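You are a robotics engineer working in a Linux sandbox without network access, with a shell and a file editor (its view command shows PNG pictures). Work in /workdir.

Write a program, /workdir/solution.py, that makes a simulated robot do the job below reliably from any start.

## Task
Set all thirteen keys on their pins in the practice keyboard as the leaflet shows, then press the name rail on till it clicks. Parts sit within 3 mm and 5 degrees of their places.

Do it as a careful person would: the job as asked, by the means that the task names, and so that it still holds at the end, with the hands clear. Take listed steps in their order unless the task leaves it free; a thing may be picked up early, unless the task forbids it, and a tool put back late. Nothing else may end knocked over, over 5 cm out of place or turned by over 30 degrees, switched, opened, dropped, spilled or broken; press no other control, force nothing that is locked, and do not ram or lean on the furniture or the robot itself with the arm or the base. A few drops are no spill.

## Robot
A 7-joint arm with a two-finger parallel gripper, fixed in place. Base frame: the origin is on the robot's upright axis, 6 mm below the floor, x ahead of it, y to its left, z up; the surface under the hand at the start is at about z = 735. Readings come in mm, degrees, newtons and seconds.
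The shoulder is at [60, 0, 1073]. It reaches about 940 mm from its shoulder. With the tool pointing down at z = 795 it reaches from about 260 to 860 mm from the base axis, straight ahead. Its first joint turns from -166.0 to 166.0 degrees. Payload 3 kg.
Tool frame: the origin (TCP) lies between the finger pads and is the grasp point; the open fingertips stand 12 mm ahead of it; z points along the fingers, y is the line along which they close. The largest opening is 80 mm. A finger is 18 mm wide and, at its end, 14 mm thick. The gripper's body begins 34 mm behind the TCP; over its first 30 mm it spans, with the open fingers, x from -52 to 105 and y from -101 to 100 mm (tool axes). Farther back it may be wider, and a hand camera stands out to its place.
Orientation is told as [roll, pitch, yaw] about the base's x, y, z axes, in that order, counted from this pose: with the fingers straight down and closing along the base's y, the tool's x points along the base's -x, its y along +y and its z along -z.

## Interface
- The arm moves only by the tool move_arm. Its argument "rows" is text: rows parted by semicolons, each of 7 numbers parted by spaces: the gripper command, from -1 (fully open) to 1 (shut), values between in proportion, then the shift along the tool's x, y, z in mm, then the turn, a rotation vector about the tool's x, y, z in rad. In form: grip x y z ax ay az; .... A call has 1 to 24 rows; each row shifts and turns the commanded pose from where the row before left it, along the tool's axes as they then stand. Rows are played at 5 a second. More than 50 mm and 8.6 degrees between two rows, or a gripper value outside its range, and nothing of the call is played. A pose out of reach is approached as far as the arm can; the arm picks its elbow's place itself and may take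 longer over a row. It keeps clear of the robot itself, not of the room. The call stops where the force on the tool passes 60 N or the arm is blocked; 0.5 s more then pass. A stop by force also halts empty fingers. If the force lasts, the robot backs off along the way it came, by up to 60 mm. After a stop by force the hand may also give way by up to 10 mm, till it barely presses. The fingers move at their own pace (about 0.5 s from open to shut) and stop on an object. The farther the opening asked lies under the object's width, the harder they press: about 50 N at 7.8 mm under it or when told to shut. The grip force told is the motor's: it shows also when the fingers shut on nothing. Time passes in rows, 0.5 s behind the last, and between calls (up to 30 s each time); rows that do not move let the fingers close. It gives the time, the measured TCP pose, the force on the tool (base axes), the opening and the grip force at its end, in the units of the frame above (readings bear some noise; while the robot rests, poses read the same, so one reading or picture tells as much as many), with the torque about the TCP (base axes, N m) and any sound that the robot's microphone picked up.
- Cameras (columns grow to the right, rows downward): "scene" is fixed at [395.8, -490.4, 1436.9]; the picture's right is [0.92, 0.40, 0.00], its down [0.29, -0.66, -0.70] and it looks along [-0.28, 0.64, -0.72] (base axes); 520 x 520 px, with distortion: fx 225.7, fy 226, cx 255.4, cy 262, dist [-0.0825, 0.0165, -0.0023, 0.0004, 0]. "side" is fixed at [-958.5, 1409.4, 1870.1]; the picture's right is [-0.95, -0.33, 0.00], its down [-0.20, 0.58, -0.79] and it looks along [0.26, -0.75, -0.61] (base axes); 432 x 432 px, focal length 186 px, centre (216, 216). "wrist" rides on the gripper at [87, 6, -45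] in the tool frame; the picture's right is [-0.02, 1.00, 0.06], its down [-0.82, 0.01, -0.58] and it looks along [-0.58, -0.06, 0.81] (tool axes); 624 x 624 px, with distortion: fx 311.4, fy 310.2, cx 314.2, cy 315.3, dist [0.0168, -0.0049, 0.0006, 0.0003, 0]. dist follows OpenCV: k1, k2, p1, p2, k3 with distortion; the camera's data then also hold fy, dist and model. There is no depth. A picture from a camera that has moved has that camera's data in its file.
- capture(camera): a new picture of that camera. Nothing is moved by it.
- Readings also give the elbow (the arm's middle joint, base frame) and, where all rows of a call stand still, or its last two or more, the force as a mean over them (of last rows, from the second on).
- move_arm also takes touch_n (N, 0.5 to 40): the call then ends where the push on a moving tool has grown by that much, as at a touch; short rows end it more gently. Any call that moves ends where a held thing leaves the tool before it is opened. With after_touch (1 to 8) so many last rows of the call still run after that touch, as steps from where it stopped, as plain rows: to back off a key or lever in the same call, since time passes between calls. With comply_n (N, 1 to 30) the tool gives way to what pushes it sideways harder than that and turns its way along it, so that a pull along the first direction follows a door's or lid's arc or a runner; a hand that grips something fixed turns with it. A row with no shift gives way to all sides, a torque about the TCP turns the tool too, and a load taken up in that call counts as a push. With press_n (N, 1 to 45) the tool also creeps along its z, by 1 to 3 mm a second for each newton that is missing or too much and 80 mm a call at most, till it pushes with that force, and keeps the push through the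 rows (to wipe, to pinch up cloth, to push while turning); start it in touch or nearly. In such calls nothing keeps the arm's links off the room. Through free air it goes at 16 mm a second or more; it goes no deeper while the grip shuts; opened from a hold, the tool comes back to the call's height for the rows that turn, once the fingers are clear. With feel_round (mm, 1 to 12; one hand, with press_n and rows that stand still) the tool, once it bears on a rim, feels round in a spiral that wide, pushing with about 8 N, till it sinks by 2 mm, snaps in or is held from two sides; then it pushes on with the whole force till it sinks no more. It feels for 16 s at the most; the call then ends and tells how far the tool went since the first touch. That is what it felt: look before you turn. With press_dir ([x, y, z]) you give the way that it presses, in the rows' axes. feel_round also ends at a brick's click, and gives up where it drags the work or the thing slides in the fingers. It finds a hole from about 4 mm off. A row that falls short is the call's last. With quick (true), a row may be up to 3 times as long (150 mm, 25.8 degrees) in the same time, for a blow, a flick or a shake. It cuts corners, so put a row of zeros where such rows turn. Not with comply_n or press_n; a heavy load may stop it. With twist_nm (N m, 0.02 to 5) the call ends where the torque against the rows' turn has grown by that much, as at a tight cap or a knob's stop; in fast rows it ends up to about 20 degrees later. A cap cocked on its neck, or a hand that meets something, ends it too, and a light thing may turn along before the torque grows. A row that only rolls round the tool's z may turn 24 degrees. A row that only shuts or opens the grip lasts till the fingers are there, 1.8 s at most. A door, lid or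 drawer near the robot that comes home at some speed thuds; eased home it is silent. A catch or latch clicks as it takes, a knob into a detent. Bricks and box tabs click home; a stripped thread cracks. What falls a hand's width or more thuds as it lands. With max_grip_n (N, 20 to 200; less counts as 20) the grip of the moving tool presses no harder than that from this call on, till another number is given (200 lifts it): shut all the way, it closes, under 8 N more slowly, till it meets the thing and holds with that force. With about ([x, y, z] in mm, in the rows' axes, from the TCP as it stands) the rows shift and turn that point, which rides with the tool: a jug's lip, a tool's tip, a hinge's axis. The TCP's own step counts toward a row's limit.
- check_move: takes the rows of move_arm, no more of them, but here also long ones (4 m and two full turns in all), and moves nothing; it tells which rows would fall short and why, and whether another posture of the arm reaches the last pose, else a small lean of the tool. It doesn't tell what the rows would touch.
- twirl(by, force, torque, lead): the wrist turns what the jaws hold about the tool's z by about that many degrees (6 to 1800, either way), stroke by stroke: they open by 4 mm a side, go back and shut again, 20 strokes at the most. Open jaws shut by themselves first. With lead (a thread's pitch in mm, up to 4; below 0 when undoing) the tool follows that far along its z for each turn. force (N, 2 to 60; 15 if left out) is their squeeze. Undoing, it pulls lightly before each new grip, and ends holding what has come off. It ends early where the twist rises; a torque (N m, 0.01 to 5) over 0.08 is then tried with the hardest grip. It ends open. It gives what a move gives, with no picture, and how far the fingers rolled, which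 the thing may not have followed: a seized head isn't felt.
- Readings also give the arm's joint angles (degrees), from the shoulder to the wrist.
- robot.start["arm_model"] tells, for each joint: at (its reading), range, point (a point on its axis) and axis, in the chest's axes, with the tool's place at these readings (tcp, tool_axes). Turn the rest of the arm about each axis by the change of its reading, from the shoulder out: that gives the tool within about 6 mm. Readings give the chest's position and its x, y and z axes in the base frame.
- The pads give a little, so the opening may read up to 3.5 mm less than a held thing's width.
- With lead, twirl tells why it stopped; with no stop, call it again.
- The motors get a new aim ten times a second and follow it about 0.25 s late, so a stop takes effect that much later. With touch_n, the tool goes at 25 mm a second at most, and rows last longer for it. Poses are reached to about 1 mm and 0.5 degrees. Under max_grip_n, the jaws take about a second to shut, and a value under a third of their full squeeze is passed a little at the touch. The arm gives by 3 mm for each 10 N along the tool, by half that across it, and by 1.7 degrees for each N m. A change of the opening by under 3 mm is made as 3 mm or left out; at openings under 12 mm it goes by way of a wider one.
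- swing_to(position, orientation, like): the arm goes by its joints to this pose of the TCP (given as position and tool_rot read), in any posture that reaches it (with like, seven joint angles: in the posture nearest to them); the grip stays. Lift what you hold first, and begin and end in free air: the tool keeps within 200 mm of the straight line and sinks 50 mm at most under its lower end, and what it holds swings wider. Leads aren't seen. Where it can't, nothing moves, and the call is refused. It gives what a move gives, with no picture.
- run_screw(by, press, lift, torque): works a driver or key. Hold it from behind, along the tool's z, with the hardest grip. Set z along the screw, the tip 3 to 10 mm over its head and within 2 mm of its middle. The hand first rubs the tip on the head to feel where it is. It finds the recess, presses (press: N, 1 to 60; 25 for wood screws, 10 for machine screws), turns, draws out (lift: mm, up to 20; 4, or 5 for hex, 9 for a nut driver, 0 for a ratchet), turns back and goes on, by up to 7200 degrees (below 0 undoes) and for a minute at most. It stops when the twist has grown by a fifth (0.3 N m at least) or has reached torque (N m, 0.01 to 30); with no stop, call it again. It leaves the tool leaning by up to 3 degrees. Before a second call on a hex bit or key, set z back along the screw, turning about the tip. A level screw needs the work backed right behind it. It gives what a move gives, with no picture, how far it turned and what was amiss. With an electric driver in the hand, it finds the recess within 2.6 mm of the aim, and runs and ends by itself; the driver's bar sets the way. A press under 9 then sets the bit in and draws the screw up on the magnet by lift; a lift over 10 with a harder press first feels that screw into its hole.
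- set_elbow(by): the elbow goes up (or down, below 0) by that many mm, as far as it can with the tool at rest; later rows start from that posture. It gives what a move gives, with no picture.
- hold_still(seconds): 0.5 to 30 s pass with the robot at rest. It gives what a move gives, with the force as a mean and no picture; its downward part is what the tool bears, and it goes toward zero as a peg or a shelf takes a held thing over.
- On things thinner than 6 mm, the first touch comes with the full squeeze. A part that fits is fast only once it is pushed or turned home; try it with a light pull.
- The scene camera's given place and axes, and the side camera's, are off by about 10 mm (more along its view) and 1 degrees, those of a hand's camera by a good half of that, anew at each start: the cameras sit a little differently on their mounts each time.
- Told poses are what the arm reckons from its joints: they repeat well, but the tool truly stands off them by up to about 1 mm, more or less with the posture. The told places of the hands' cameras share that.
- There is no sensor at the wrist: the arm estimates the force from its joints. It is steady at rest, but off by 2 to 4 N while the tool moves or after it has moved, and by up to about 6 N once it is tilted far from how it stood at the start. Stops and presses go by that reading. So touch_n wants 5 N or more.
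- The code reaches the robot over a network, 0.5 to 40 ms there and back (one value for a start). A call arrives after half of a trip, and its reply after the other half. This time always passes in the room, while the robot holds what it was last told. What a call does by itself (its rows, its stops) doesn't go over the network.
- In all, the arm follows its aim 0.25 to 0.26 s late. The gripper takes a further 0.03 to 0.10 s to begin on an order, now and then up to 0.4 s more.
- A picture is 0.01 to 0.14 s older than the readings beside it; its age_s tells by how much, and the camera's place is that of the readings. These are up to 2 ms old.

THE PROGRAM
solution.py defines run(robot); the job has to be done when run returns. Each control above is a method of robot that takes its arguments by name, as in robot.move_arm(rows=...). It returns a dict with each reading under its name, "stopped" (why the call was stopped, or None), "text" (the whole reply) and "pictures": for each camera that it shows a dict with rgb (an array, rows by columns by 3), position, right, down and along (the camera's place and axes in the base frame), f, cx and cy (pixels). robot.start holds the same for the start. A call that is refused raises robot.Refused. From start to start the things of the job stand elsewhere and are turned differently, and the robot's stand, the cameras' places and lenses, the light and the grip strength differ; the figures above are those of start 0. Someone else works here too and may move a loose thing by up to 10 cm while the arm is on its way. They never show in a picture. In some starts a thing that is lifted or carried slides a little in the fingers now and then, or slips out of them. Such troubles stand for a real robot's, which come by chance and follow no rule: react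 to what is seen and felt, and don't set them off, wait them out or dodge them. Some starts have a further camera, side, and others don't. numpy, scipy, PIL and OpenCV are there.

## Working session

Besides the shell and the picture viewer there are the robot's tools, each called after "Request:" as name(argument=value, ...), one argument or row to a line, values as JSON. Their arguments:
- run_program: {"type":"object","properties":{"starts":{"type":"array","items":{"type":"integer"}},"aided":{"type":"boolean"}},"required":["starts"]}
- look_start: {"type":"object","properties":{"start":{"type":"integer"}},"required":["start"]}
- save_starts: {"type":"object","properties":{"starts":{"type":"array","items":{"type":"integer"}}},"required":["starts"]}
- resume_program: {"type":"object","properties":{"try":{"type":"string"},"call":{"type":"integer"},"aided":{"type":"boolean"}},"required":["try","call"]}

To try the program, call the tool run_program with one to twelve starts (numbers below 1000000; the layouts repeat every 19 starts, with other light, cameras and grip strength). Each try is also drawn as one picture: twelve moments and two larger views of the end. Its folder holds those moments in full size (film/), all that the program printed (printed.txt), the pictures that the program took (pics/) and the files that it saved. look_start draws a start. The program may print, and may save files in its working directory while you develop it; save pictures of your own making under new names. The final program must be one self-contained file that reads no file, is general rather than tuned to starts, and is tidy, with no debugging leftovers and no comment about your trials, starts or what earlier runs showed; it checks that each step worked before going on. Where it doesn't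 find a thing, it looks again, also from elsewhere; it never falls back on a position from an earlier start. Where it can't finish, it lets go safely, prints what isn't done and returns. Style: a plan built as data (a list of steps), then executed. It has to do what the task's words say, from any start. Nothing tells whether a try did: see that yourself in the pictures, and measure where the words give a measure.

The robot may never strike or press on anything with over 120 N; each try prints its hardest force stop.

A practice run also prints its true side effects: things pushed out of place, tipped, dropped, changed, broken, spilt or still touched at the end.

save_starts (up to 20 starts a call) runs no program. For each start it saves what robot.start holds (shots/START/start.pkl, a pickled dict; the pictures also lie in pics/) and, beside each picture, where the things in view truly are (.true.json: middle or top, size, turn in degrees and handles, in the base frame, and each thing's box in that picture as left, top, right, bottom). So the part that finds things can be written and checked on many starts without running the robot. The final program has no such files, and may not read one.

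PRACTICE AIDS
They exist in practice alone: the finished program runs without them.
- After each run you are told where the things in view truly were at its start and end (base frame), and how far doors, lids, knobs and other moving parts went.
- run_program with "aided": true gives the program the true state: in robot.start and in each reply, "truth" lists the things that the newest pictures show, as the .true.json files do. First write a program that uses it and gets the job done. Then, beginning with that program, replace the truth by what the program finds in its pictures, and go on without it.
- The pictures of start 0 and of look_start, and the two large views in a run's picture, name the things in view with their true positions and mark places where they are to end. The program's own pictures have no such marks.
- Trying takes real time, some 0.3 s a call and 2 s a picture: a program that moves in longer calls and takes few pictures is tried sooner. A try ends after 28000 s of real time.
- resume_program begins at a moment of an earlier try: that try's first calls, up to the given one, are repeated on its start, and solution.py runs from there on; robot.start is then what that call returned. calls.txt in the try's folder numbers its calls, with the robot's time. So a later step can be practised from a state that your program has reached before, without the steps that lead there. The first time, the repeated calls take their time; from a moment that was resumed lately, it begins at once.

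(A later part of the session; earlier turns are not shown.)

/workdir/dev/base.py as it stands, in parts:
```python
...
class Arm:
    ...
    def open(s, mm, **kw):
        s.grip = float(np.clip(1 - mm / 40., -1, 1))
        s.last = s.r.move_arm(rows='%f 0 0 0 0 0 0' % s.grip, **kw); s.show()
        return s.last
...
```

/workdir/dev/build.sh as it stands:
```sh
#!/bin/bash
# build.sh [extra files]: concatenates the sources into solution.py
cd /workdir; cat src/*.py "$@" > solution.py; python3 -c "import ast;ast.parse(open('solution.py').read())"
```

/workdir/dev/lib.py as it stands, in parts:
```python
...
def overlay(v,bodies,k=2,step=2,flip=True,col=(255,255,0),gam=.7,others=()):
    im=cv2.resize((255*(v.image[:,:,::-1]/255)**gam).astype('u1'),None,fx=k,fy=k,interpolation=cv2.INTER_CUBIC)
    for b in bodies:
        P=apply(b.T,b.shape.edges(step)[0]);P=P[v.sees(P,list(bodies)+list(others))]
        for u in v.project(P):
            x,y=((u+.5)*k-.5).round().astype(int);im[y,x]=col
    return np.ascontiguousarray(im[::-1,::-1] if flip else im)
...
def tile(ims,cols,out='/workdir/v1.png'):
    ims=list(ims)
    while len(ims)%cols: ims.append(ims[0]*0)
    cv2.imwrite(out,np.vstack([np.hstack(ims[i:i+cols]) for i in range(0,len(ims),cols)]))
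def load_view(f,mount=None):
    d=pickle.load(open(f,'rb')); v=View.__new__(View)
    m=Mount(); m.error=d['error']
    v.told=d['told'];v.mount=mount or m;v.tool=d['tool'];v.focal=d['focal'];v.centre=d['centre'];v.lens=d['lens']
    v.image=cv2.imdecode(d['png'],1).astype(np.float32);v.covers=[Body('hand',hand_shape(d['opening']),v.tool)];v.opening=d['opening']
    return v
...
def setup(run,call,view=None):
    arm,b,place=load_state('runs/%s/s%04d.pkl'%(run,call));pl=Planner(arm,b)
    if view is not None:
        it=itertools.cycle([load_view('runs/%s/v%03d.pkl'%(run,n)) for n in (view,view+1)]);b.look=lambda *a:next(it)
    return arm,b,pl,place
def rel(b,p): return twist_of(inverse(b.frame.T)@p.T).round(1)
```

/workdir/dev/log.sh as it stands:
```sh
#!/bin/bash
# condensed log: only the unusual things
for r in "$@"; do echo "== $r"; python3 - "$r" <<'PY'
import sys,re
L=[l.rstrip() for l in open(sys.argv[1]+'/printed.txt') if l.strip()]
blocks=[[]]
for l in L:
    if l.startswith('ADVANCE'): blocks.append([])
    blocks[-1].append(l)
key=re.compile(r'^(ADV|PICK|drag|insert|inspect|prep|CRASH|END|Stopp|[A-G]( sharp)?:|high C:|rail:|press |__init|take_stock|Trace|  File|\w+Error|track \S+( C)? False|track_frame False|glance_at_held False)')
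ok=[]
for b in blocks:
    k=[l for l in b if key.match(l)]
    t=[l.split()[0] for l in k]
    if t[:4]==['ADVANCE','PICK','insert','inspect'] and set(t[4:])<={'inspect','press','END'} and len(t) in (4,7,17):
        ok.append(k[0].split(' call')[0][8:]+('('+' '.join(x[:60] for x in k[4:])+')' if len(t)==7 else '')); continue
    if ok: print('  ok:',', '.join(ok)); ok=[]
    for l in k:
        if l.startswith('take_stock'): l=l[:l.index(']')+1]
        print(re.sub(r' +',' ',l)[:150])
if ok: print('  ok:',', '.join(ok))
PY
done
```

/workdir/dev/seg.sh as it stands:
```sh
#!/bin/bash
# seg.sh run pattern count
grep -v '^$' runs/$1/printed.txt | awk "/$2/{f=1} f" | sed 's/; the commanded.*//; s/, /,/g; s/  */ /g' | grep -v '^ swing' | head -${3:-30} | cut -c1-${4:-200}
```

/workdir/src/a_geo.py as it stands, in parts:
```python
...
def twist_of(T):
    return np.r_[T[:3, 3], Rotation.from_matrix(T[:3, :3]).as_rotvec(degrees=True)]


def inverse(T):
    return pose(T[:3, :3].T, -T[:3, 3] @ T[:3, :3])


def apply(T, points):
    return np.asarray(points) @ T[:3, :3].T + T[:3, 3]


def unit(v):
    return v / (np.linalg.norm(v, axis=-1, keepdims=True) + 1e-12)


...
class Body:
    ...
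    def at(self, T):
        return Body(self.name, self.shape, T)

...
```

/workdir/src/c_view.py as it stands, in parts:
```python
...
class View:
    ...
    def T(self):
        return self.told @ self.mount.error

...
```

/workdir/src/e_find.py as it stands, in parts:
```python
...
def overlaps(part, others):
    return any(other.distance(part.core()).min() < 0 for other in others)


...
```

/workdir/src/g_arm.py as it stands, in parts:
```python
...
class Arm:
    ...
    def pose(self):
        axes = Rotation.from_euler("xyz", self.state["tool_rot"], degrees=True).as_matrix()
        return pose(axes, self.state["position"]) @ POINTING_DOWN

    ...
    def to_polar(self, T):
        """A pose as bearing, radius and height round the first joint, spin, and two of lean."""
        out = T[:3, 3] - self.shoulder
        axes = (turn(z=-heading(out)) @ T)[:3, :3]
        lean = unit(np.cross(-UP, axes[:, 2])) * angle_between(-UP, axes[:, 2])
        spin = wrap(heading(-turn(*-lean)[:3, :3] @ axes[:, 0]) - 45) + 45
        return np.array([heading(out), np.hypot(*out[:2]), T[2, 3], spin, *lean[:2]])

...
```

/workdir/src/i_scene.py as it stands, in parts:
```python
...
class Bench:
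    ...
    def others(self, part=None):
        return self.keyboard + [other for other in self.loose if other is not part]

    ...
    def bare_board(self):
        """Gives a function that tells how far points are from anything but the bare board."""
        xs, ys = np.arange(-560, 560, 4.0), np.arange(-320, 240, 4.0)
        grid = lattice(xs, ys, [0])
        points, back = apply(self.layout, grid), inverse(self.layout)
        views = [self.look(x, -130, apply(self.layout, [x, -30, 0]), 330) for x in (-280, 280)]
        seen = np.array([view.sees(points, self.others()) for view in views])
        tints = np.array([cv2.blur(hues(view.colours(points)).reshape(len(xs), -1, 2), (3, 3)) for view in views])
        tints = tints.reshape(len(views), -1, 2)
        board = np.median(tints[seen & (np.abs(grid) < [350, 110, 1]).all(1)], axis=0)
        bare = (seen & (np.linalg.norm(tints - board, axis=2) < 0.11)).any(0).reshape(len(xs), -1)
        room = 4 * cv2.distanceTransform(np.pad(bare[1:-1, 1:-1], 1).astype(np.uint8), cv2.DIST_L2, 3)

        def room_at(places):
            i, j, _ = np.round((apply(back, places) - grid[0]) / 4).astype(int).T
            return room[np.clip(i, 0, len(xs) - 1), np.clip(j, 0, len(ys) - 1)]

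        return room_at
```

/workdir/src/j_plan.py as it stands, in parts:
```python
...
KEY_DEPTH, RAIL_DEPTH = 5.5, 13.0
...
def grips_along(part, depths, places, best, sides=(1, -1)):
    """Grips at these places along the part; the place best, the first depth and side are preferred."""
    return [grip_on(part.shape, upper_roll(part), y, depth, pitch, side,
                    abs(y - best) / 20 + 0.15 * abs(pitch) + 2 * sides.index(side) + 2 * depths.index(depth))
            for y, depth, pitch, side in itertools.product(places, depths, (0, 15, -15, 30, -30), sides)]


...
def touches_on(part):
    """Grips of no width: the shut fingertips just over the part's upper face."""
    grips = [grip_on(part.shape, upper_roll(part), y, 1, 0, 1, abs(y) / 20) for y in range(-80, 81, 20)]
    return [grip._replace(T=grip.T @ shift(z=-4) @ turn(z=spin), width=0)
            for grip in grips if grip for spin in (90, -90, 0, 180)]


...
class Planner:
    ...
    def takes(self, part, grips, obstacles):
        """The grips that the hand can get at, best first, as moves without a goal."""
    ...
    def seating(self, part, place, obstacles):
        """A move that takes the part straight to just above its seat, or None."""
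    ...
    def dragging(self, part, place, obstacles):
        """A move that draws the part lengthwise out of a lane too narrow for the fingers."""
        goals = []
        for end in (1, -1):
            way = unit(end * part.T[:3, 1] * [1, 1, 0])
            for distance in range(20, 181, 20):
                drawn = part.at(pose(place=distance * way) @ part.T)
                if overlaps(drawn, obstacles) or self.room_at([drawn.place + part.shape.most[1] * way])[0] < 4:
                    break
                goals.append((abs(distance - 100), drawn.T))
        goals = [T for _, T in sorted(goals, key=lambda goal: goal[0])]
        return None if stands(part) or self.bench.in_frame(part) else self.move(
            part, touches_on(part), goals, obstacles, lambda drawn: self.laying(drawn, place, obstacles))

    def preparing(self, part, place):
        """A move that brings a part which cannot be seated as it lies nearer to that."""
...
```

```bash
cd /workdir && cat > /tmp/t1.py <<'E'
exec(open('dev/lib.py').read())
arm,b,pl,place=setup('016_start0',149,41)
part=[p for p in b.loose if p.name==place][0]
pl.room_at=b.bare_board();obst=b.others(part)
for end in (1,-1):
    way = unit(end * part.T[:3, 1] * [1, 1, 0])
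    for distance in range(20, 181, 20):
        drawn = part.at(pose(place=distance * way) @ part.T)
        t=time.time()
        print(end,distance,rel(b,drawn),overlaps(drawn, obst), pl.room_at([drawn.place + part.shape.most[1] * way]), len(list(pl.takes(drawn,grips_along(drawn, [14, 9, KEY_DEPTH], range(-100, 101, 10), -20),obst))),time.time()-t)
print([(twist_of(t.grip.T)) for t in pl.takes(part,touches_on(part),obst)])
E
python3 /tmp/t1.py
```

```text
1 20 [-139.3  -14.4   10.8    0.5   -0.2 -179.5] False [20.76] 0 7.0627686977386475
1 40 [-139.2  -34.4   10.8    0.5   -0.2 -179.5] False [11.46] 0 7.112695693969727
1 60 [-139.   -54.4   10.8    0.5   -0.2 -179.5] False [0.] 24 6.6975133419036865
1 80 [-138.8  -74.4   10.8    0.5   -0.2 -179.5] False [0.] 56 6.556774139404297
1 100 [-138.7  -94.4   10.8    0.5   -0.2 -179.5] False [0.] 90 6.758884429931641
1 120 [-138.5 -114.4   10.8    0.5   -0.2 -179.5] False [0.] 124 6.512211084365845
1 140 [-138.4 -134.4   10.8    0.5   -0.2 -179.5] False [0.] 164 5.856604099273682
1 160 [-138.2 -154.4   10.8    0.5   -0.2 -179.5] False [0.] 204 5.613812208175659
1 180 [-138.  -174.4   10.8    0.5   -0.2 -179.5] False [0.] 246 5.469444274902344
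-1 20 [-139.6   25.6   10.8    0.5   -0.2 -179.5] False [3.82] 0 6.812396764755249
-1 40 [-139.8   45.6   10.8    0.5   -0.2 -179.5] False [0.] 10 6.502374172210693
-1 60 [-140.    65.6   10.8    0.5   -0.2 -179.5] False [0.] 34 6.235941171646118
-1 80 [-140.1   85.6   10.8    0.5   -0.2 -179.5] False [0.] 37 6.111110687255859
-1 100 [-140.3  105.6   10.8    0.5   -0.2 -179.5] False [0.] 62 5.6972620487213135
-1 120 [-140.4  125.6   10.8    0.5   -0.2 -179.5] False [0.] 69 5.286638498306274
-1 140 [-140.6  145.6   10.8    0.5   -0.2 -179.5] False [0.] 77 4.929598093032837
-1 160 [-140.8  165.6   10.8    0.5   -0.2 -179.5] False [0.] 90 4.389306545257568
-1 180 [-140.9  185.6   10.8    0.5   -0.2 -179.5] False [0.] 90 3.8493735790252686
[array([ -4.85,  -0.  ,  25.37,   0.  , 180.  ,   0.  ]), array([ -4.85, -20.  ,  25.37,   0.  , 180.  ,   0.  ]), array([ -4.85,  20.  ,  25.37,   0.  , 180.  ,   0.  ]), array([ -4.85, -40.  ,  25.37,   0.  , 180.  ,   0.  ]), array([ -4.85,  40.  ,  25.37,   0.  , 180.  ,   0.  ]), array([ -4.85,  60.  ,  25.37,   0.  , 180.  ,   0.  ]), array([  -0.  ,  -80.  ,   25.37, -127.28, -127.28,   -0.  ]), array([ -4.85,  80.  ,  25.37,   0.  , 180.  ,   0.  ]), array([ -0.  , -80.  ,  25.37,   0.  , 180.  ,   0.  ]), array([  -0.  ,  -80.  ,   25.37, -127.28,  127.28,    0.  ])]
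```

```bash
cd /workdir && cat > dev/ed.py <<'E'
def sub(f,a,b):
    s=open(f).read(); assert s.count(a)==1,(f,a,s.count(a)); open(f,'w').write(s.replace(a,b))
E
python3 - <<'E'
exec(open('dev/ed.py').read())
sub('src/j_plan.py','''                if overlaps(drawn, obstacles) or self.room_at([drawn.place + part.shape.most[1] * way])[0] < 4:
''','''                x, y, _ = apply(inverse(self.bench.layout), drawn.place + part.shape.most[1] * way)
                if overlaps(drawn, obstacles) or abs(x) > 460 or not -250 < y < 140:
''')
sub('src/i_scene.py','for x in (-280, 280)]','for x in (-280, 0, 280)]')
E
cat > /tmp/t1.py <<'E'
exec(open('dev/lib.py').read())
for run,call,view in (('016_start0',149,41),):
    arm,b,pl,place=setup(run,call,view)
    part=[p for p in b.loose if p.name==place][0]
    t=time.time();m=pl.preparing(part,place)
    print(run,m.part.name,twist_of(m.grip.T),m.grip.width,m.opening,arm.to_polar(m.tool),twist_of(inverse(b.layout)@m.goal),time.time()-t)
    if not m.grip.width:
        part.T=m.goal; print(pl.seating(part,place,b.others(part)))
E
python3 /tmp/t1.py; python3 dev/resume.py runs/016_start0 149
```

```text
016_start0 F [ -4.85  -0.    25.37   0.   180.     0.  ] 0 9.0 [ 69.32 615.85 780.45  52.41   0.07   0.09] [-138.73  -94.22   10.77    0.53   -0.17 -179.6 ] 16.84933042526245
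Move(part=<__main__.Body object at 0x7f55b362ee40>, grip=Grip(T=array([[-0.  , -1.  ,  0.  , -4.85],
       [-1.  ,  0.  ,  0.  , 50.  ],
       [-0.  ,  0.  , -1.  , 16.87],
       [ 0.  ,  0.  ,  0.  ,  1.  ]]), width=np.float64(11.52986331909921), depth=5.5, cost=4.5), tool=array([[  0.85,   0.53,  -0.  , 150.03],
       [  0.53,  -0.85,  -0.  , 497.06],
       [ -0.  ,  -0.  ,  -1.  , 772.05],
       [  0.  ,   0.  ,   0.  ,   1.  ]]), opening=np.float64(20.52986331909921), goal=array([[  0.52,   0.85,   0.  , 340.09],
       [ -0.85,   0.52,   0.  , 469.33],
       [  0.  ,   0.  ,   1.  , 790.11],
       [  0.  ,   0.  ,   0.  ,   1.  ]]))
```

```bash
cd /workdir && dev/build.sh dev/dbg.py dev/dbg2.py
```

```text
(no output)
```

Request:
run_program(
  starts=[0,4,21,24,25,26,27,29],
  aided=true,
)

```text
start 0: the program ran to its end; ended at 1378 s after 786 calls; force stops 0; side effects: none; picture: runs/017_start0/film.png
truly, at the start (base frame, mm): key frame middle [342.0, 458.0, 777.0], turned -59.0 degrees; red dot key middle [495.0, 251.0, 754.0], turned -55.0 degrees; orange dot key middle [180.0, 703.0, 754.0], turned -55.0 degrees; yellow dot key middle [423.0, 311.0, 754.0], turned 121.0 degrees; green dot key middle [275.0, 580.0, 754.0], turned 121.0 degrees; teal dot key middle [573.0, 140.0, 754.0], turned -55.0 degrees; blue dot key middle [523.0, 211.0, 754.0], turned -55.0 degrees; purple dot key middle [130.0, 776.0, 754.0], turned -55.0 degrees; wide red dot key middle [207.0, 665.0, 754.0], turned -55.0 degrees; sharp key middle [233.0, 628.0, 760.0], turned 125.0 degrees; sharp key middle [478.0, 302.0, 760.0], turned 125.0 degrees; sharp key middle [155.0, 740.0, 760.0], turned -55.0 degrees; sharp key middle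 [548.0, 177.0, 760.0], turned -55.0 degrees; sharp key middle [212.0, 336.0, 760.0], turned 48.0 degrees; name rail middle [336.0, 138.0, 754.0], turned 121.0 degrees; keyboard project board middle [322.0, 438.0, 740.0], turned -55.0 degrees
truly, at the end (base frame, mm): key frame middle [342.0, 458.0, 777.0], turned -59.0 degrees; red dot key middle [306.0, 526.0, 783.0], turned -59.0 degrees; orange dot key middle [317.0, 507.0, 783.0], turned -59.0 degrees; yellow dot key middle [329.0, 488.0, 783.0], turned -59.0 degrees; green dot key middle [275.0, 580.0, 754.0], turned 121.0 degrees; teal dot key middle [573.0, 140.0, 754.0], turned -55.0 degrees; blue dot key middle [523.0, 211.0, 754.0], turned -55.0 degrees; purple dot key middle [130.0, 776.0, 754.0], turned -55.0 degrees; wide red dot key middle [207.0, 665.0, 754.0], turned -55.0 degrees; sharp key middle [233.0, 628.0, 760.0], turned 125.0 degrees; sharp key middle [478.0, 302.0, 760.0], turned 125.0 degrees; sharp key middle [155.0, 740.0, 760.0], turned -55.0 degrees; sharp key middle [548.0, 177.0, 760.0], turned -55.0 degrees; sharp key middle [212.0, 336.0, 760.0], turned 48.0 degrees; name rail middle [336.0, 138.0, 754.0], turned 121.0 degrees; keyboard project board middle [322.0, 438.0, 740.0], turned -55.0 degrees

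start 4: the program ran to its end; ended at 1104 s after 689 calls; force stops 0; side effects: none; picture: runs/017_start4/film.png
truly, at the start (base frame, mm): key frame middle [515.0, 127.0, 768.0], turned -92.0 degrees; red dot key middle [504.0, -128.0, 745.0], turned -92.0 degrees; orange dot key middle [524.0, 429.0, 745.0], turned -92.0 degrees; yellow dot key middle [486.0, -34.0, 745.0], turned 88.0 degrees; green dot key middle [524.0, 284.0, 745.0], turned -84.0 degrees; teal dot key middle [528.0, -346.0, 734.0], turned -172.0 degrees; blue dot key middle [503.0, -177.0, 745.0], turned -92.0 degrees; purple dot key middle [527.0, 519.0, 745.0], turned -92.0 degrees; wide red dot key middle [522.0, 382.0, 745.0], turned -92.0 degrees; sharp key middle [516.0, 337.0, 751.0], turned 81.0 degrees; sharp key middle [516.0, -70.0, 751.0], turned 82.0 degrees; sharp key middle [526.0, 474.0, 751.0], turned -92.0 degrees; sharp key middle [502.0, -220.0, 751.0], turned -92.0 degrees; sharp key middle [360.0, 304.0, 751.0], turned -175.0 degrees; name rail middle [314.0, -120.0, 745.0], turned 84.0 degrees; keyboard project board middle [479.0, 128.0, 730.0], turned -92.0 degrees
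truly, at the end (base frame, mm): key frame middle [516.0, 127.0, 768.0], turned -92.0 degrees; red dot key middle [522.0, 208.0, 774.0], turned -92.0 degrees; orange dot key middle [521.0, 185.0, 774.0], turned -92.0 degrees; yellow dot key middle [521.0, 161.0, 774.0], turned -92.0 degrees; green dot key middle [520.0, 139.0, 774.0], turned -92.0 degrees; teal dot key middle [519.0, 115.0, 774.0], turned -92.0 degrees; blue dot key middle [518.0, 92.0, 774.0], turned -92.0 degrees; purple dot key middle [517.0, 69.0, 774.0], turned -92.0 degrees; wide red dot key middle [516.0, 46.0, 774.0], turned -92.0 degrees; sharp key middle [547.0, 198.0, 780.0], turned -92.0 degrees; sharp key middle [543.0, 103.0, 780.0], turned -92.0 degrees; sharp key middle [546.0, 170.0, 780.0], turned -92.0 degrees; sharp key middle [544.0, 130.0, 780.0], turned -92.0 degrees; sharp key middle [543.0, 77.0, 780.0], turned -92.0 degrees; name rail middle [559.0, 126.0, 803.0], turned -92.0 degrees; keyboard project board middle [480.0, 128.0, 730.0], turned -92.0 degrees

start 21: the program ran to its end; ended at 1765 s after 1163 calls; force stops 0; side effects: none; picture: runs/017_start21/film.png
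truly, at the start (base frame, mm): key frame middle [473.0, 276.0, 777.0], turned -72.0 degrees; red dot key middle [539.0, 11.0, 754.0], turned -79.0 degrees; orange dot key middle [451.0, 425.0, 754.0], turned -70.0 degrees; yellow dot key middle [427.0, 586.0, 754.0], turned 100.0 degrees; green dot key middle [261.0, 459.0, 754.0], turned -167.0 degrees; teal dot key middle [566.0, -130.0, 754.0], turned -79.0 degrees; blue dot key middle [634.0, -21.0, 754.0], turned 97.0 degrees; purple dot key middle [519.0, 125.0, 754.0], turned 103.0 degrees; wide red dot key middle [437.0, 537.0, 754.0], turned -79.0 degrees; sharp key middle [447.0, 490.0, 760.0], turned -79.0 degrees; sharp key middle [530.0, 58.0, 760.0], turned 101.0 degrees; sharp key middle [419.0, 633.0, 760.0], turned -79.0 degrees; sharp key middle [558.0, -84.0, 760.0], turned -79.0 degrees; sharp key middle [298.0, 255.0, 760.0], turned 23.0 degrees; name rail middle [376.0, -67.0, 754.0], turned 96.0 degrees; keyboard project board middle [453.0, 267.0, 739.0], turned -79.0 degrees
truly, at the end (base frame, mm): key frame middle [473.0, 276.0, 777.0], turned -72.0 degrees; red dot key middle [452.0, 353.0, 783.0], turned -72.0 degrees; orange dot key middle [459.0, 331.0, 783.0], turned -71.0 degrees; yellow dot key middle [466.0, 310.0, 783.0], turned -71.0 degrees; green dot key middle [474.0, 288.0, 783.0], turned -71.0 degrees; teal dot key middle [481.0, 266.0, 783.0], turned -71.0 degrees; blue dot key middle [488.0, 245.0, 783.0], turned -71.0 degrees; purple dot key middle [495.0, 223.0, 783.0], turned -72.0 degrees; wide red dot key middle [502.0, 201.0, 783.0], turned -72.0 degrees; sharp key middle [487.0, 327.0, 789.0], turned -71.0 degrees; sharp key middle [478.0, 353.0, 789.0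], turned -71.0 degrees; sharp key middle [508.0, 263.0, 789.0], turned -72.0 degrees; sharp key middle [499.0, 288.0, 789.0], turned -71.0 degrees; sharp key middle [515.0, 238.0, 789.0], turned -71.0 degrees; name rail middle [376.0, -67.0, 754.0], turned 96.0 degrees; keyboard project board middle [453.0, 267.0, 739.0], turned -79.0 degrees

start 24: the program ran to its end; ended at 1147 s after 739 calls; force stops 0; side effects: none; picture: runs/017_start24/film.png
truly, at the start (base frame, mm): key frame middle [274.0, 562.0, 780.0], turned -43.0 degrees; red dot key middle [459.0, 387.0, 756.0], turned -43.0 degrees; orange dot key middle [50.0, 764.0, 756.0], turned -43.0 degrees; yellow dot key middle [138.0, 664.0, 756.0], turned -38.0 degrees; green dot key middle [395.0, 463.0, 756.0], turned 139.0 degrees; teal dot key middle [559.0, 294.0, 756.0], turned -43.0 degrees; blue dot key middle [495.0, 353.0, 756.0], turned -43.0 degrees; purple dot key middle [-15.0, 825.0, 756.0], turned -43.0 degrees; wide red dot key middle [85.0, 732.0, 756.0], turned -43.0 degrees; sharp key middle [119.0, 702.0, 762.0], turned 137.0 degrees; sharp key middle [426.0, 418.0, 762.0], turned 144.0 degrees; sharp key middle [18.0, 795.0, 762.0], turned -43.0 degrees; sharp key middle [527.0, 325.0, 762.0], turned -43.0 degrees; sharp key middle [156.0, 436.0, 762.0], turned 48.0 degrees; name rail middle [343.0, 238.0, 756.0], turned 148.0 degrees; keyboard project board middle [249.0, 535.0, 741.0], turned -43.0 degrees
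truly, at the end (base frame, mm): key frame middle [275.0, 563.0, 780.0], turned -43.0 degrees; red dot key middle [217.0, 622.0, 786.0], turned -42.0 degrees; orange dot key middle [234.0, 605.0, 786.0], turned -43.0 degrees; yellow dot key middle [252.0, 589.0, 786.0], turned -43.0 degrees; green dot key middle [268.0, 573.0, 786.0], turned -43.0 degrees; teal dot key middle [286.0, 557.0, 786.0], turned -43.0 degrees; blue dot key middle [303.0, 542.0, 786.0], turned -43.0 degrees; purple dot key middle [320.0, 526.0, 786.0], turned -43.0 degrees; wide red dot key middle [337.0, 511.0, 786.0], turned -43.0 degrees; sharp key middle [241.0, 633.0, 792.0], turned -43.0 degrees; sharp key middle [332.0, 551.0, 792.0], turned -43.0 degrees; sharp key middle [262.0, 615.0, 792.0], turned -43.0 degrees; sharp key middle [313.0, 569.0, 792.0], turned -43.0 degrees; sharp key middle [292.0, 587.0, 792.0], turned -43.0 degrees; name rail middle [304.0, 595.0, 815.0], turned 137.0 degrees; keyboard project board middle [249.0, 535.0, 741.0], turned -43.0 degrees

start 25: the program ran to its end; ended at 1334 s after 806 calls; force stops 0; side effects: none; picture: runs/017_start25/film.png
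truly, at the start (base frame, mm): key frame middle [379.0, 468.0, 765.0], turned -57.0 degrees; red dot key middle [532.0, 250.0, 742.0], turned -56.0 degrees; orange dot key middle [220.0, 711.0, 742.0], turned -56.0 degrees; yellow dot key middle [285.0, 587.0, 742.0], turned -59.0 degrees; green dot key middle [472.0, 331.0, 742.0], turned -63.0 degrees; teal dot key middle [608.0, 137.0, 742.0], turned -56.0 degrees; blue dot key middle [559.0, 210.0, 742.0], turned -56.0 degrees; purple dot key middle [170.0, 785.0, 742.0], turned -56.0 degrees; wide red dot key middle [247.0, 672.0, 742.0], turned -56.0 degrees; sharp key middle [273.0, 635.0, 748.0], turned 124.0 degrees; sharp key middle [507.0, 288.0, 748.0], turned 124.0 degrees; sharp key middle [196.0, 749.0, 748.0], turned -56.0 degrees; sharp key middle [584.0, 174.0, 748.0], turned -56.0 degrees; sharp key middle [246.0, 332.0, 748.0], turned 43.0 degrees; name rail middle [396.0, 150.0, 745.0], turned -40.0 degrees
truly, at the end (base frame, mm): key frame middle [379.0, 468.0, 765.0], turned -57.0 degrees; red dot key middle [339.0, 539.0, 771.0], turned -57.0 degrees; orange dot key middle [352.0, 519.0, 771.0], turned -57.0 degrees; yellow dot key middle [285.0, 587.0, 742.0], turned -59.0 degrees; green dot key middle [472.0, 331.0, 742.0], turned -63.0 degrees; teal dot key middle [608.0, 137.0, 742.0], turned -56.0 degrees; blue dot key middle [559.0, 210.0, 742.0], turned -56.0 degrees; purple dot key middle [170.0, 785.0, 742.0], turned -56.0 degrees; wide red dot key middle [247.0, 672.0, 742.0], turned -56.0 degrees; sharp key middle [273.0, 635.0, 748.0], turned 124.0 degrees; sharp key middle [507.0, 288.0, 748.0], turned 124.0 degrees; sharp key middle [196.0, 749.0, 748.0], turned -56.0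 degrees; sharp key middle [584.0, 174.0, 748.0], turned -56.0 degrees; sharp key middle [246.0, 332.0, 748.0], turned 43.0 degrees; name rail middle [396.0, 150.0, 745.0], turned -40.0 degrees; keyboard project board middle [361.0, 442.0, 727.0], turned -56.0 degrees

start 26: the program ran to its end; ended at 749 s after 500 calls; force stops 0; side effects: none; picture: runs/017_start26/film.png
truly, at the start (base frame, mm): key frame middle [362.0, 449.0, 770.0], turned -55.0 degrees; red dot key middle [520.0, 252.0, 747.0], turned -52.0 degrees; orange dot key middle [165.0, 714.0, 747.0], turned 128.0 degrees; yellow dot key middle [364.0, 150.0, 747.0], turned 34.0 degrees; green dot key middle [254.0, 577.0, 747.0], turned 130.0 degrees; teal dot key middle [607.0, 138.0, 747.0], turned -52.0 degrees; blue dot key middle [476.0, 326.0, 747.0], turned -55.0 degrees; purple dot key middle [107.0, 789.0, 747.0], turned -52.0 degrees; wide red dot key middle [194.0, 675.0, 747.0], turned -52.0 degrees; sharp key middle [220.0, 635.0, 752.0], turned 127.0 degrees; sharp key middle [492.0, 290.0, 752.0], turned -52.0 degrees; sharp key middle [136.0, 753.0, 752.0], turned -52.0 degrees; sharp key middle [580.0, 176.0, 752.0], turned -52.0 degrees; sharp key middle [195.0, 398.0, 752.0], turned 43.0 degrees; name rail middle [552.0, 211.0, 750.0], turned 38.0 degrees
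truly, at the end (base frame, mm): key frame middle [362.0, 449.0, 770.0], turned -55.0 degrees; red dot key middle [321.0, 516.0, 775.0], turned -55.0 degrees; orange dot key middle [333.0, 497.0, 775.0], turned -55.0 degrees; yellow dot key middle [346.0, 479.0, 775.0], turned -55.0 degrees; green dot key middle [359.0, 461.0, 775.0], turned -55.0 degrees; teal dot key middle [372.0, 442.0, 775.0], turned -55.0 degrees; blue dot key middle [385.0, 424.0, 775.0], turned -55.0 degrees; purple dot key middle [398.0, 406.0, 775.0], turned -55.0 degrees; wide red dot key middle [410.0, 387.0, 775.0], turned -55.0 degrees; sharp key middle [399.0, 447.0, 781.0], turned -55.0 degrees; sharp key middle [346.0, 522.0, 781.0], turned -55.0 degrees; sharp key middle [413.0, 426.0, 781.0], turned -55.0 degrees; sharp key middle [384.0, 468.0, 781.0], turned -55.0 degrees; sharp key middle [361.0, 500.0, 781.0], turned -55.0 degrees; name rail middle [396.0, 473.0, 803.0], turned 125.0 degrees; keyboard project board middle [330.0, 443.0, 732.0], turned -52.0 degrees

start 27: the program ran to its end; ended at 1274 s after 817 calls; force stops 0; side effects: none; picture: runs/017_start27/film.png
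truly, at the start (base frame, mm): key frame middle [397.0, 537.0, 761.0], turned -42.0 degrees; red dot key middle [573.0, 336.0, 739.0], turned -48.0 degrees; orange dot key middle [204.0, 743.0, 739.0], turned -48.0 degrees; yellow dot key middle [503.0, 393.0, 739.0], turned 131.0 degrees; green dot key middle [302.0, 634.0, 739.0], turned -46.0 degrees; teal dot key middle [664.0, 236.0, 739.0], turned -48.0 degrees; blue dot key middle [606.0, 300.0, 739.0], turned -48.0 degrees; purple dot key middle [144.0, 809.0, 739.0], turned -48.0 degrees; wide red dot key middle [235.0, 709.0, 739.0], turned -48.0 degrees; sharp key middle [267.0, 657.0, 745.0], turned 128.0 degrees; sharp key middle [532.0, 362.0, 745.0], turned 129.0 degrees; sharp key middle [175.0, 777.0, 745.0], turned -48.0 degrees; sharp key middle [635.0, 269.0, 745.0], turned -48.0 degrees; sharp key middle [177.0, 491.0, 745.0], turned -153.0 degrees; name rail middle [537.0, 148.0, 739.0], turned -38.0 degrees; keyboard project board middle [380.0, 500.0, 724.0], turned -48.0 degrees
truly, at the end (base frame, mm): key frame middle [397.0, 537.0, 761.0], turned -42.0 degrees; red dot key middle [343.0, 592.0, 767.0], turned -42.0 degrees; orange dot key middle [359.0, 577.0, 767.0], turned -42.0 degrees; yellow dot key middle [375.0, 562.0, 767.0], turned -42.0 degrees; green dot key middle [302.0, 634.0, 739.0], turned -46.0 degrees; teal dot key middle [664.0, 236.0, 739.0], turned -48.0 degrees; blue dot key middle [606.0, 300.0, 739.0], turned -48.0 degrees; purple dot key middle [144.0, 809.0, 739.0], turned -48.0 degrees; wide red dot key middle [235.0, 709.0, 739.0], turned -48.0 degrees; sharp key middle [267.0, 657.0, 745.0], turned 128.0 degrees; sharp key middle [532.0, 362.0, 745.0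], turned 129.0 degrees; sharp key middle [175.0, 777.0, 745.0], turned -48.0 degrees; sharp key middle [635.0, 269.0, 745.0], turned -48.0 degrees; sharp key middle [177.0, 491.0, 745.0], turned -153.0 degrees; name rail middle [537.0, 148.0, 739.0], turned -38.0 degrees; keyboard project board middle [380.0, 500.0, 724.0], turned -48.0 degrees

start 29: the program ran to its end; ended at 890 s after 582 calls; force stops 0; side effects: none; picture: runs/017_start29/film.png
truly, at the start (base frame, mm): key frame middle [517.0, 322.0, 776.0], turned -70.0 degrees; red dot key middle [587.0, 60.0, 752.0], turned -77.0 degrees; orange dot key middle [460.0, 615.0, 752.0], turned -77.0 degrees; yellow dot key middle [550.0, 145.0, 752.0], turned 96.0 degrees; green dot key middle [494.0, 490.0, 752.0], turned 98.0 degrees; teal dot key middle [618.0, -77.0, 752.0], turned -77.0 degrees; blue dot key middle [598.0, 11.0, 752.0], turned -77.0 degrees; purple dot key middle [440.0, 705.0, 752.0], turned -77.0 degrees; wide red dot key middle [471.0, 568.0, 752.0], turned -77.0 degrees; sharp key middle [482.0, 523.0, 758.0], turned 103.0 degrees; sharp key middle [569.0, 116.0, 758.0], turned 95.0 degrees; sharp key middle [451.0, 661.0, 758.0], turned -77.0 degrees; sharp key middle [609.0, -32.0, 758.0], turned -77.0 degrees; sharp key middle [345.0, 289.0, 758.0], turned 18.0 degrees; name rail middle [443.0, -47.0, 752.0], turned 88.0 degrees
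truly, at the end (base frame, mm): key frame middle [517.0, 322.0, 776.0], turned -70.0 degrees; red dot key middle [494.0, 401.0, 782.0], turned -71.0 degrees; orange dot key middle [502.0, 379.0, 782.0], turned -70.0 degrees; yellow dot key middle [509.0, 357.0, 782.0], turned -70.0 degrees; green dot key middle [517.0, 335.0, 782.0], turned -70.0 degrees; teal dot key middle [525.0, 313.0, 782.0], turned -70.0 degrees; blue dot key middle [533.0, 291.0, 782.0], turned -70.0 degrees; purple dot key middle [541.0, 269.0, 782.0], turned -70.0 degrees; wide red dot key middle [549.0, 247.0, 782.0], turned -71.0 degrees; sharp key middle [562.0, 285.0, 788.0], turned -71.0 degrees; sharp key middle [530.0, 374.0, 788.0], turned -70.0 degrees; sharp key middle [521.0, 400.0, 788.0], turned -70.0 degrees; sharp key middle [553.0, 310.0, 788.0], turned -71.0 degrees; sharp key middle [545.0, 336.0, 788.0], turned -71.0 degrees; name rail middle [558.0, 337.0, 811.0], turned 110.0 degrees; keyboard project board middle [496.0, 307.0, 737.0], turned -77.0 degrees
```

```bash
cd /workdir; for s in 0 4 21 24 25 26 27 29; do dev/log.sh runs/017_start$s | head -22 | cut -c1-170; done
```

```text
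== runs/017_start0
__init__ mount [0.1, -0.8, -5.5, 0.2, -0.1, -0.5] frame [342.4, 457.9, 744.4, 0.0, 0.0, -58.6] 0.9409 grey 129 (41.8s)
take_stock missing []
  ok: C, D, E
ADVANCE F call 147 view 41
preparing (36.5s)
track F False [0. 0. 0. 0. 0. 0.] sure 0.21
F: F is no longer where it was
take_stock missing []
ADVANCE F call 190 view 51
preparing (49.2s)
track F False [0. 0. 0. 0. 0. 0.] sure 0.23
F: F is no longer where it was
take_stock missing []
ADVANCE F call 231 view 61
preparing (46.0s)
track F False [0. 0. 0. 0. 0. 0.] sure 0.23
F: F is no longer where it was
take_stock missing []
ADVANCE F call 272 view 71
preparing (44.9s)
track F False [0. 0. 0. 0. 0. 0.] sure 0.23
== runs/017_start4
__init__ mount [-4.2, 1.4, -1.7, 0.0, 0.4, 0.1] frame [515.4, 127.0, 734.4, -0.0, -0.0, -92.0] 0.9778 grey 116 (40.5s)
take_stock missing []
  ok: C, D, E, F
ADVANCE G call 173 view 48
preparing (42.9s)
PICK G grip [-5.7, -20.0, 0.0, -69.3, 69.3, -69.3] w 21.5 d 14.0 cost 0.0 op 30.5 polar [-38. 569. 741. 46. -1. 1.] goal [300.0, -140.0, 11.0, 69.3, 6
glance_at_held False [0. 0. 0. 0. 0. 0.] sure 0.40 (4.1s)
glance_at_held False [0. 0. 0. 0. 0. 0.] sure 0.37 (3.9s)
ADVANCE G call 202 view 55
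preparing (18.5s)
PICK G grip [-7.5, 95.3, 0.0, -41.8, 100.8, -100.8] w 21.5 d 15.0 cost 1.2 op 30.5 polar [-41. 401. 753. -51. 35. 28.] goal [400.0, 20.0, 117.3, 69.3,
glance_at_held False [-0. 0. 0. 0. 0. 0.] sure 0.17 (8.0s)
glance_at_held False [-0. 0. 0. 0. 0. 0.] sure 0.17 (5.4s)
ADVANCE G call 237 view 62
preparing (17.9s)
PICK G grip [-1.7, 95.3, 7.6, 100.8, -100.8, 41.8] w 12.0 d 18.0 cost 0.5 op 21.0 polar [-31. 539. 946. 119. 39. 22.] goal [300.0, -140.0, 10.8, 0.0, 
  ok: G, A
ADVANCE B call 329 view 83
PICK B grip [5.0, -40.0, 17.3, -127.3, 127.3, 0.0] w 12.0 d 5.5 cost 0.0 op 21.0 polar [ 50. 669. 762. -53. -0. -0.] goal [57.3, 4.1, 47.2, 0.0, 0.0, 
track B False [0. 0. 0. 0. 0. 0.] sure 0.05
B: B is no longer where it was
== runs/017_start21
__init__ mount [-2.6, 0.6, -4.5, -0.4, 0.6, 0.6] frame [473.0, 275.9, 742.7, 0.0, 0.0, -71.6] 0.9739 grey 143 (40.6s)
take_stock missing []
  ok: C, D, E, F, G, A, B, high C
ADVANCE C sharp call 293 view 78
PICK sharp grip [0.0, -40.0, 23.0, -127.3, 127.3, 0.0] w 10.2 d 5.5 cost 0.0 op 19.2 polar [ 63. 703. 782. -52. 0. 0.] goal [-70.9, 29.4, 53.2, 0.0, 0
track sharp False [0. 0. 0. 0. 0. 0.] sure 0.42
C sharp: sharp is no longer where it was
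take_stock missing []
  ok: C sharp, D sharp, F sharp
ADVANCE G sharp call 392 view 105
PICK sharp grip [0.0, -40.0, 23.0, -127.3, 127.3, 0.0] w 10.2 d 5.5 cost 0.0 op 19.2 polar [ 40. 333. 781. 72. 0. -0.] goal [23.0, 29.5, 53.1, 0.0, 0.
G sharp: the arm stopped: stopped in row 7: the held thing left the tool; the commanded pose is now the measured one
take_stock missing []
  ok: G sharp
ADVANCE A sharp call 450 view 119
preparing (21.4s)
take_stock missing []
drag sharp [-108.3, -166.3, 6.8, 61.7, -69.7, 65.5] (40.2s)
ADVANCE A sharp call 496 view 129
preparing (18.1s)
PICK sharp grip [11.7, 69.6, -5.8, 84.9, -35.2, -35.2] w 21.4 d 9.0 cost 2.8 op 30.4 polar [ 62. 448. 761. 40. -29. 34.] goal [240.0, 40.0, 91.6, 87.8
== runs/017_start24
__init__ mount [-7.3, -2.1, 4.1, -0.1, 0.2, 0.2] frame [274.8, 561.6, 745.1, 0.0, 0.0, -42.8] 0.9943 grey 189 (40.9s)
take_stock missing []
  ok: C
ADVANCE D call 97 view 27
PICK D grip [0.0, -40.0, 17.4, -127.3, 127.3, 0.0] w 13.3 d 5.5 cost 0.0 op 22.3 polar [ 93. 735. 774. -46. -0. -0.] goal [-58.5, 4.0, 48.2, 0.0, 0.0,
D: the arm stopped: stopped in row 3: the held thing left the tool; the commanded pose is now the measured one
take_stock missing []
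  ok: D, E, F, G, A, B
ADVANCE high C call 289 view 76
PICK high C grip [0.0, -40.0, 17.4, -127.3, 127.3, 0.0] w 22.4 d 5.5 cost 0.0 op 31.4 polar [ 90. 702. 774. -43. -0. -0.] goal [81.6, 4.1, 51.1, 0.0, 
high C: the arm stopped: stopped in row 10: the held thing left the tool; the commanded pose is now the measured one
take_stock missing []
  ok: high C, C sharp, D sharp, F sharp, G sharp
ADVANCE A sharp call 445 view 118
PICK sharp grip [0.0, -40.0, 23.3, -127.3, 127.3, 0.0] w 10.4 d 5.5 cost 0.0 op 19.4 polar [ 49. 595. 785. 185. -0. 0.] goal [50.1, 29.9, 53.9, 0.0, 0
insert A sharp [ 0.29 0.44 8.76 -0.25 -0.29 0. ]
inspect A sharp [-0.08 2.02 1.07 1.78 -0.12 -0.12] sure 0.51 TRUE sharp key d [-0.96 -0.63 -0.98] tilt 0
press sharp -5 [10] False (35.2s)
inspect A sharp [-0.5 1.01 -0.17 0.16 0.23 0.41] sure 0.54 TRUE sharp key d [-0.27 -0.02 0.25] tilt 0
inspect C [-0.41 0.38 0.03 -0. 0.26 0.32] sure 0.79 TRUE red dot key d [-0.5 -0.23 0.02] tilt 0
inspect D [ 0.08 -0.38 -0.05 0.02 0.06 0.15] sure 0.77 TRUE orange dot key d [-1. 0.34 0.1 ] tilt 0
== runs/017_start25
__init__ mount [6.7, -6.2, 3.8, -0.0, -0.2, 0.3] frame [378.9, 468.2, 730.9, 0.0, 0.0, -57.2] 0.9813 grey 152 (44.0s)
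take_stock missing []
  ok: C, D
ADVANCE E call 122 view 34
preparing (42.6s)
track E False [0. 0. 0. 0. 0. 0.] sure 0.30
E: E is no longer where it was
take_stock missing []
ADVANCE E call 165 view 44
preparing (36.2s)
track E False [0. 0. 0. 0. 0. 0.] sure 0.00
E: E is no longer where it was
take_stock missing []
ADVANCE E call 208 view 54
preparing (31.9s)
track E False [0. 0. 0. 0. 0. 0.] sure 0.06
E: E is no longer where it was
take_stock missing []
ADVANCE E call 252 view 64
preparing (35.6s)
track E False [0. 0. 0. 0. 0. 0.] sure 0.24
== runs/017_start26
__init__ mount [-2.1, -4.9, -12.9, 0.1, -0.4, 0.0] frame [361.7, 448.5, 736.2, 0.0, 0.0, -55.2] 0.9526 grey 129 (44.6s)
take_stock missing []
ADVANCE C call 74 view 20
PICK C grip [-4.4, -40.0, 17.0, -127.3, 127.3, 0.0] w 12.7 d 5.5 cost 0.0 op 21.7 polar [ 28. 484. 763. 9. 0. -0.] goal [-78.3, 3.8, 49.3, 0.0, 0.0, 0
track C False [0. 0. 0. 0. 0. 0.] sure 0.08
C: C is no longer where it was
take_stock missing []
  ok: C, D, E, F, G, A, B, high C, C sharp, D sharp, F sharp, G sharp, A sharp, rail(press rail 0.0 [20, 32, 45] True (25.2s) inspect rail [-0.53 -0.36  0.16  0.02  0.34 
== runs/017_start27
__init__ mount [-4.9, -5.8, 2.5, 0.3, 0.5, 0.1] frame [397.2, 536.5, 728.6, 0.0, 0.0, -42.0] 0.933 grey 153 (44.9s)
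take_stock missing []
  ok: C, D, E
ADVANCE F call 150 view 42
preparing (33.0s)
track F False [0. 0. 0. 0. 0. 0.] sure 0.33
F: F is no longer where it was
take_stock missing []
ADVANCE F call 189 view 52
preparing (36.8s)
track F False [0. 0. 0. 0. 0. 0.] sure 0.12
F: F is no longer where it was
take_stock missing []
ADVANCE F call 232 view 62
preparing (41.9s)
track F False [0. 0. 0. 0. 0. 0.] sure 0.25
F: F is no longer where it was
take_stock missing []
ADVANCE F call 277 view 72
preparing (40.8s)
track F False [0. 0. 0. 0. 0. 0.] sure 0.31
== runs/017_start29
__init__ mount [1.1, -5.3, -2.9, 0.4, -0.3, 0.4] frame [516.6, 322.6, 741.1, 0.0, 0.0, -70.5] 0.9908 grey 159 (51.1s)
take_stock missing []
  ok: C, D, E, F, G, A, B, high C, C sharp
ADVANCE D sharp call 309 view 84
PICK sharp grip [0.0, -40.0, 23.2, -127.3, 127.3, 0.0] w 10.4 d 5.5 cost 0.0 op 19.4 polar [ 12. 561. 781. 173. 0. 0.] goal [-44.1, 29.5, 53.8, 0.0, 0
insert D sharp [ 0.01 -0.74 8.05 -0.28 -0.04 -0.07]
inspect D sharp [-0.21 2.46 0.64 1.57 0.04 0.18] sure 0.55 TRUE sharp key d [ 0.39 -2.18 -0.7 ] tilt 0
press sharp -5 [10] False (28.4s)
inspect D sharp [-0.06 2.46 0.9 1.55 0.01 0.25] sure 0.57 TRUE sharp key d [ 0.29 -2.44 -0.62] tilt 0
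D sharp: D sharp has not come to rest on its seat
take_stock missing []
ADVANCE D sharp call 371 view 98
inspect D sharp [-0.98 0.61 -0.86 0.39 2.01 0.43] sure 0.61 TRUE sharp key d [ 1.25 -0.51 1.03] tilt 0
  ok: F sharp, G sharp, A sharp
ADVANCE rail call 471 view 125
preparing (21.1s)
PICK rail grip [7.7, 91.9, 0.0, 84.9, -35.2, -35.2] w 27.7 d 18.0 cost 0.5 op 36.7 polar [-20. 403. 759. -72. 43. 14.] goal [340.0, -40.0, 113.9, 87.8
ADVANCE rail call 507 view 132
preparing (19.3s)
PICK rail grip [0.0, 91.9, 10.7, 100.8, -100.8, 41.8] w 21.8 d 18.0 cost 0.5 op 30.8 polar [ -2. 526. 947. 52. 35. -28.] goal [280.0, -80.0, 13.9, -0.
  ok: rail(press rail 0.0 [20, 32, 45] True (27.5s) inspect rail [-0.69  0.06  0.13 -0.1  -0.27  0.03] sure 0.62 END real 1376)
```

```bash
cd /workdir && dev/log.sh runs/017_start21 | sed -n 22,60p | cut -c1-170; dev/seg.sh 017_start0 'ADVANCE F call 147' 30 | cut -c1-200; cat > /tmp/t1.py <<'E'
exec(open('dev/lib.py').read())
ims=[]
for run,call,view in (('017_start0',147,44),('017_start25',122,37),('017_start27',150,45)):
    arm,b,pl,place=setup(run,call)
    print([(p.name,rel(b,p)) for p in b.loose if p.name==place],b.scale)
    for n in (view,view+1):
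        ims.append(cv2.resize(overlay(load_view('runs/%s/v%03d.pkl'%(run,n)),b.loose,k=1,others=b.keyboard),None,fx=.75,fy=.75,interpolation=cv2.INTER_AREA))
tile(ims[0::2]+ims[1::2],3)
E
python3 /tmp/t1.py
```

```text
PICK sharp grip [11.7, 69.6, -5.8, 84.9, -35.2, -35.2] w 21.4 d 9.0 cost 2.8 op 30.4 polar [ 62. 448. 761. 40. -29. 34.] goal [240.0, 40.0, 91.6, 87.8
ADVANCE A sharp call 530 view 136
preparing (17.0s)
PICK sharp grip [0.0, 69.6, 1.7, 100.8, -100.8, 41.8] w 11.7 d 18.0 cost 0.5 op 20.7 polar [ 6. 530. 905. 42. 30. -33.] goal [300.0, -20.0, 16.6, 0.0,
track sharp False [0. 0. 0. 0. 0. 0.] sure 0.14
A sharp: sharp is no longer where it was
take_stock missing []
ADVANCE A sharp call 569 view 145
preparing (20.0s)
PICK sharp grip [-11.7, -69.6, -0.0, 41.8, 100.8, 100.8] w 33.0 d 9.0 cost 6.8 op 42.0 polar [ 5. 560. 760. 132. -34. -30.] goal [360.0, 0.0, 91.6, -5
A sharp: sharp has turned in the fingers
take_stock missing []
ADVANCE A sharp call 620 view 158
preparing (22.5s)
PICK sharp grip [-11.7, -69.6, -0.0, 41.8, 100.8, 100.8] w 33.0 d 9.0 cost 6.8 op 42.0 polar [ 5. 560. 760. 132. -33. -30.] goal [360.0, 0.0, 91.6, -5
A sharp: the arm stopped: stopped in row 3: the held thing left the tool; the commanded pose is now the measured one
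take_stock missing []
ADVANCE A sharp call 663 view 168
preparing (20.6s)
PICK sharp grip [-11.7, -69.6, -0.0, 41.8, 100.8, 100.8] w 33.0 d 9.0 cost 6.8 op 42.0 polar [ 5. 557. 760. 134. -32. -32.] goal [360.0, 0.0, 91.6, -5
A sharp: sharp has turned in the fingers
take_stock missing []
ADVANCE A sharp call 716 view 181
preparing (18.9s)
PICK sharp grip [-11.7, -69.6, -0.0, 41.8, 100.8, 100.8] w 33.0 d 9.0 cost 6.8 op 42.0 polar [ 5. 558. 760. 134. -32. -31.] goal [360.0, 0.0, 91.6, -5
A sharp: sharp has turned in the fingers
take_stock missing []
ADVANCE A sharp call 769 view 194
preparing (18.1s)
PICK sharp grip [-11.7, -69.6, -0.0, 41.8, 100.8, 100.8] w 33.0 d 9.0 cost 6.8 op 42.0 polar [ 5. 559. 760. 134. -32. -31.] goal [360.0, 0.0, 91.6, -5
A sharp: sharp has turned in the fingers
take_stock missing []
ADVANCE A sharp call 822 view 207
preparing (17.7s)
PICK sharp grip [-11.7, -69.6, -0.0, 41.8, 100.8, 100.8] w 33.0 d 9.0 cost 6.8 op 42.0 polar [ 5. 555. 760. 136. -31. -32.] goal [360.0, 0.0, 91.6, -5
A sharp: sharp has turned in the fingers
take_stock missing []
ADVANCE A sharp call 875 view 220
preparing (17.9s)
ADVANCE F call 147 view 41
 . t225.0 n9 [152.3,688.7,1024.2] err [1.3,0.9,0.1,-0.0,-0.1,-0.1] F [0.4,-1.1,1.4] op 80.1 0.0 J [74,28,10,85,-5,66,40] 
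 . t226.6 n0 [152.8,688.8,1024.4] err [0.1,0.3,-0.1,-0.1,-0.2,-0.1] F [0.0,-0.5,0.4] op 80.1 0.1 J [80,28,2,85,-1,65,38] 
 . t227.5 n1 [154.0,689.3,1024.1] err [-0.3,0.1,0.2,-0.1,-0.1,-0.1] F [-0.6,-0.1,1.0] op 80.1 0.0 J [80,28,2,85,-1,65,38] 
 [view 41]
 . t229.8 n8 [313.0,429.2,1024.7] err [0.5,-1.0,-0.4,0.1,0.0,0.1] F [-0.8,-1.0,1.5] op 80.1 0.1 J [64,-5,-4,132,0,53,30] 
 . t230.8 n1 [312.4,430.6,1024.4] err [0.3,0.5,-0.1,0.1,0.0,-0.0] F [-0.1,-1.2,1.6] op 80.1 0.1 J [64,-5,-4,131,0,53,30] 
 [view 42]
 . t233.2 n8 [458.7,191.1,1024.2] err [0.2,-0.1,0.1,0.2,0.0,-0.1] F [0.6,-0.6,0.4] op 80.1 0.0 J [51,-16,-25,142,-8,53,2] 
 . t235.3 n0 [458.6,191.4,1024.5] err [0.1,0.2,-0.2,0.1,0.0,-0.1] F [-0.6,0.4,1.2] op 80.1 0.0 J [25,-14,0,142,0,52,-4] 
 . t236.3 n1 [458.6,191.4,1024.5] err [0.2,0.2,-0.2,0.2,-0.0,-0.1] F [-0.6,0.3,1.2] op 80.1 0.1 J [25,-14,0,142,0,52,-4] 
 [view 43]
preparing (36.5s)
 . t257.3 n15 [277.4,576.8,876.3] err [-0.7,-0.0,-1.2,-0.3,0.1,0.0] F [-0.2,-0.3,-0.7] op 80.1 0.1 J [50,28,19,112,-13,42,-43] 
 . t259.3 n0 [277.3,576.3,875.7] err [-0.1,0.3,0.3,0.0,-0.1,0.1] F [0.5,-1.0,1.1] op 80.1 0.1 J [70,26,0,112,0,40,-52] 
 . t260.2 n1 [277.3,576.3,875.7] err [-0.3,0.3,-0.6,0.0,-0.1,0.1] F [0.2,-0.7,1.3] op 80.1 0.1 J [70,26,0,112,0,40,-52] 
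 [view 44]
track F True [ 0.21 -0.23 0.18 0.01 -0.06 -0.24] sure 0.73
 . t261.5 n0 [278.1,576.1,874.8] err [0.4,-0.4,0.5,0.0,-0.1,0.1] F [0.5,-0.1,-0.2] op 0.0 38.8 J [70,26,0,112,0,40,-52] 
 . t262.6 n2 [278.1,576.2,796.9] err [0.4,-0.1,0.3,0.0,-0.0,-0.1] F [-0.7,-1.2,0.4] op 0.0 38.6 J [69,35,0,111,0,32,-52] 
 [view 45]
track F False [0. 0. 0. 0. 0. 0.] sure 0.21
F: F is no longer where it was
 . t263.5 n0 [278.1,576.2,797.0] err [0.2,-0.1,0.1,0.0,-0.0,-0.1] F [-0.6,-1.2,0.4] op 5.9 0.1 J [69,35,0,111,0,32,-52] 
 . t265.2 n5 [278.6,576.0,856.8] err [0.7,-0.4,0.3,0.0,-0.0,-0.1] F [-1.0,-1.7,-0.6] op 5.9 0.0 J [68,28,0,112,0,38,-52] 
 . t270.2 n21 [230.5,618.5,964.4] err [0.4,0.4,-0.1,0.1,-0.1,-0.2] F [-0.2,-0.3,0.5] op 5.9 0.0 J [54,23,22,104,-10,54,-188] 
 . t272.1 n0 [230.4,618.6,964.7] err [0.4,0.2,-0.4,0.1,-0.1,-0.0] F [-0.7,-0.9,0.0] op 5.9 0.1 J [71,22,3,104,-1,53,-194] 
 . t273.0 n1 [230.4,618.6,964.6] err [0.5,0.3,-0.3,0.1,-0.1,-0.1] F [-0.7,-0.9,0.0] op 5.9 0.1 J [71,22,3,104,-1,53,-194] 
 [view 46]
 . t281.1 n34 [200.9,615.5,964.0] err [0.3,0.0,0.3,0.2,0.1,-0.1] F [0.6,-0.4,0.2] op 5.9 0.0 J [100,22,-25,106,11,53,54] 
[('F', array([-139.5,    6.4,   10.2,    1. ,   -0.1, -179.6]))] 0.9408722175703781
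[('E', array([-150.9,  -14.6,   10.8,    0. ,   -0.3,   -1.5]))] 0.9812678260829287
[('F', array([-135.3,    8.2,   10.2,    0. ,   -0.8,   -3.9]))] 0.9329871649074611
```

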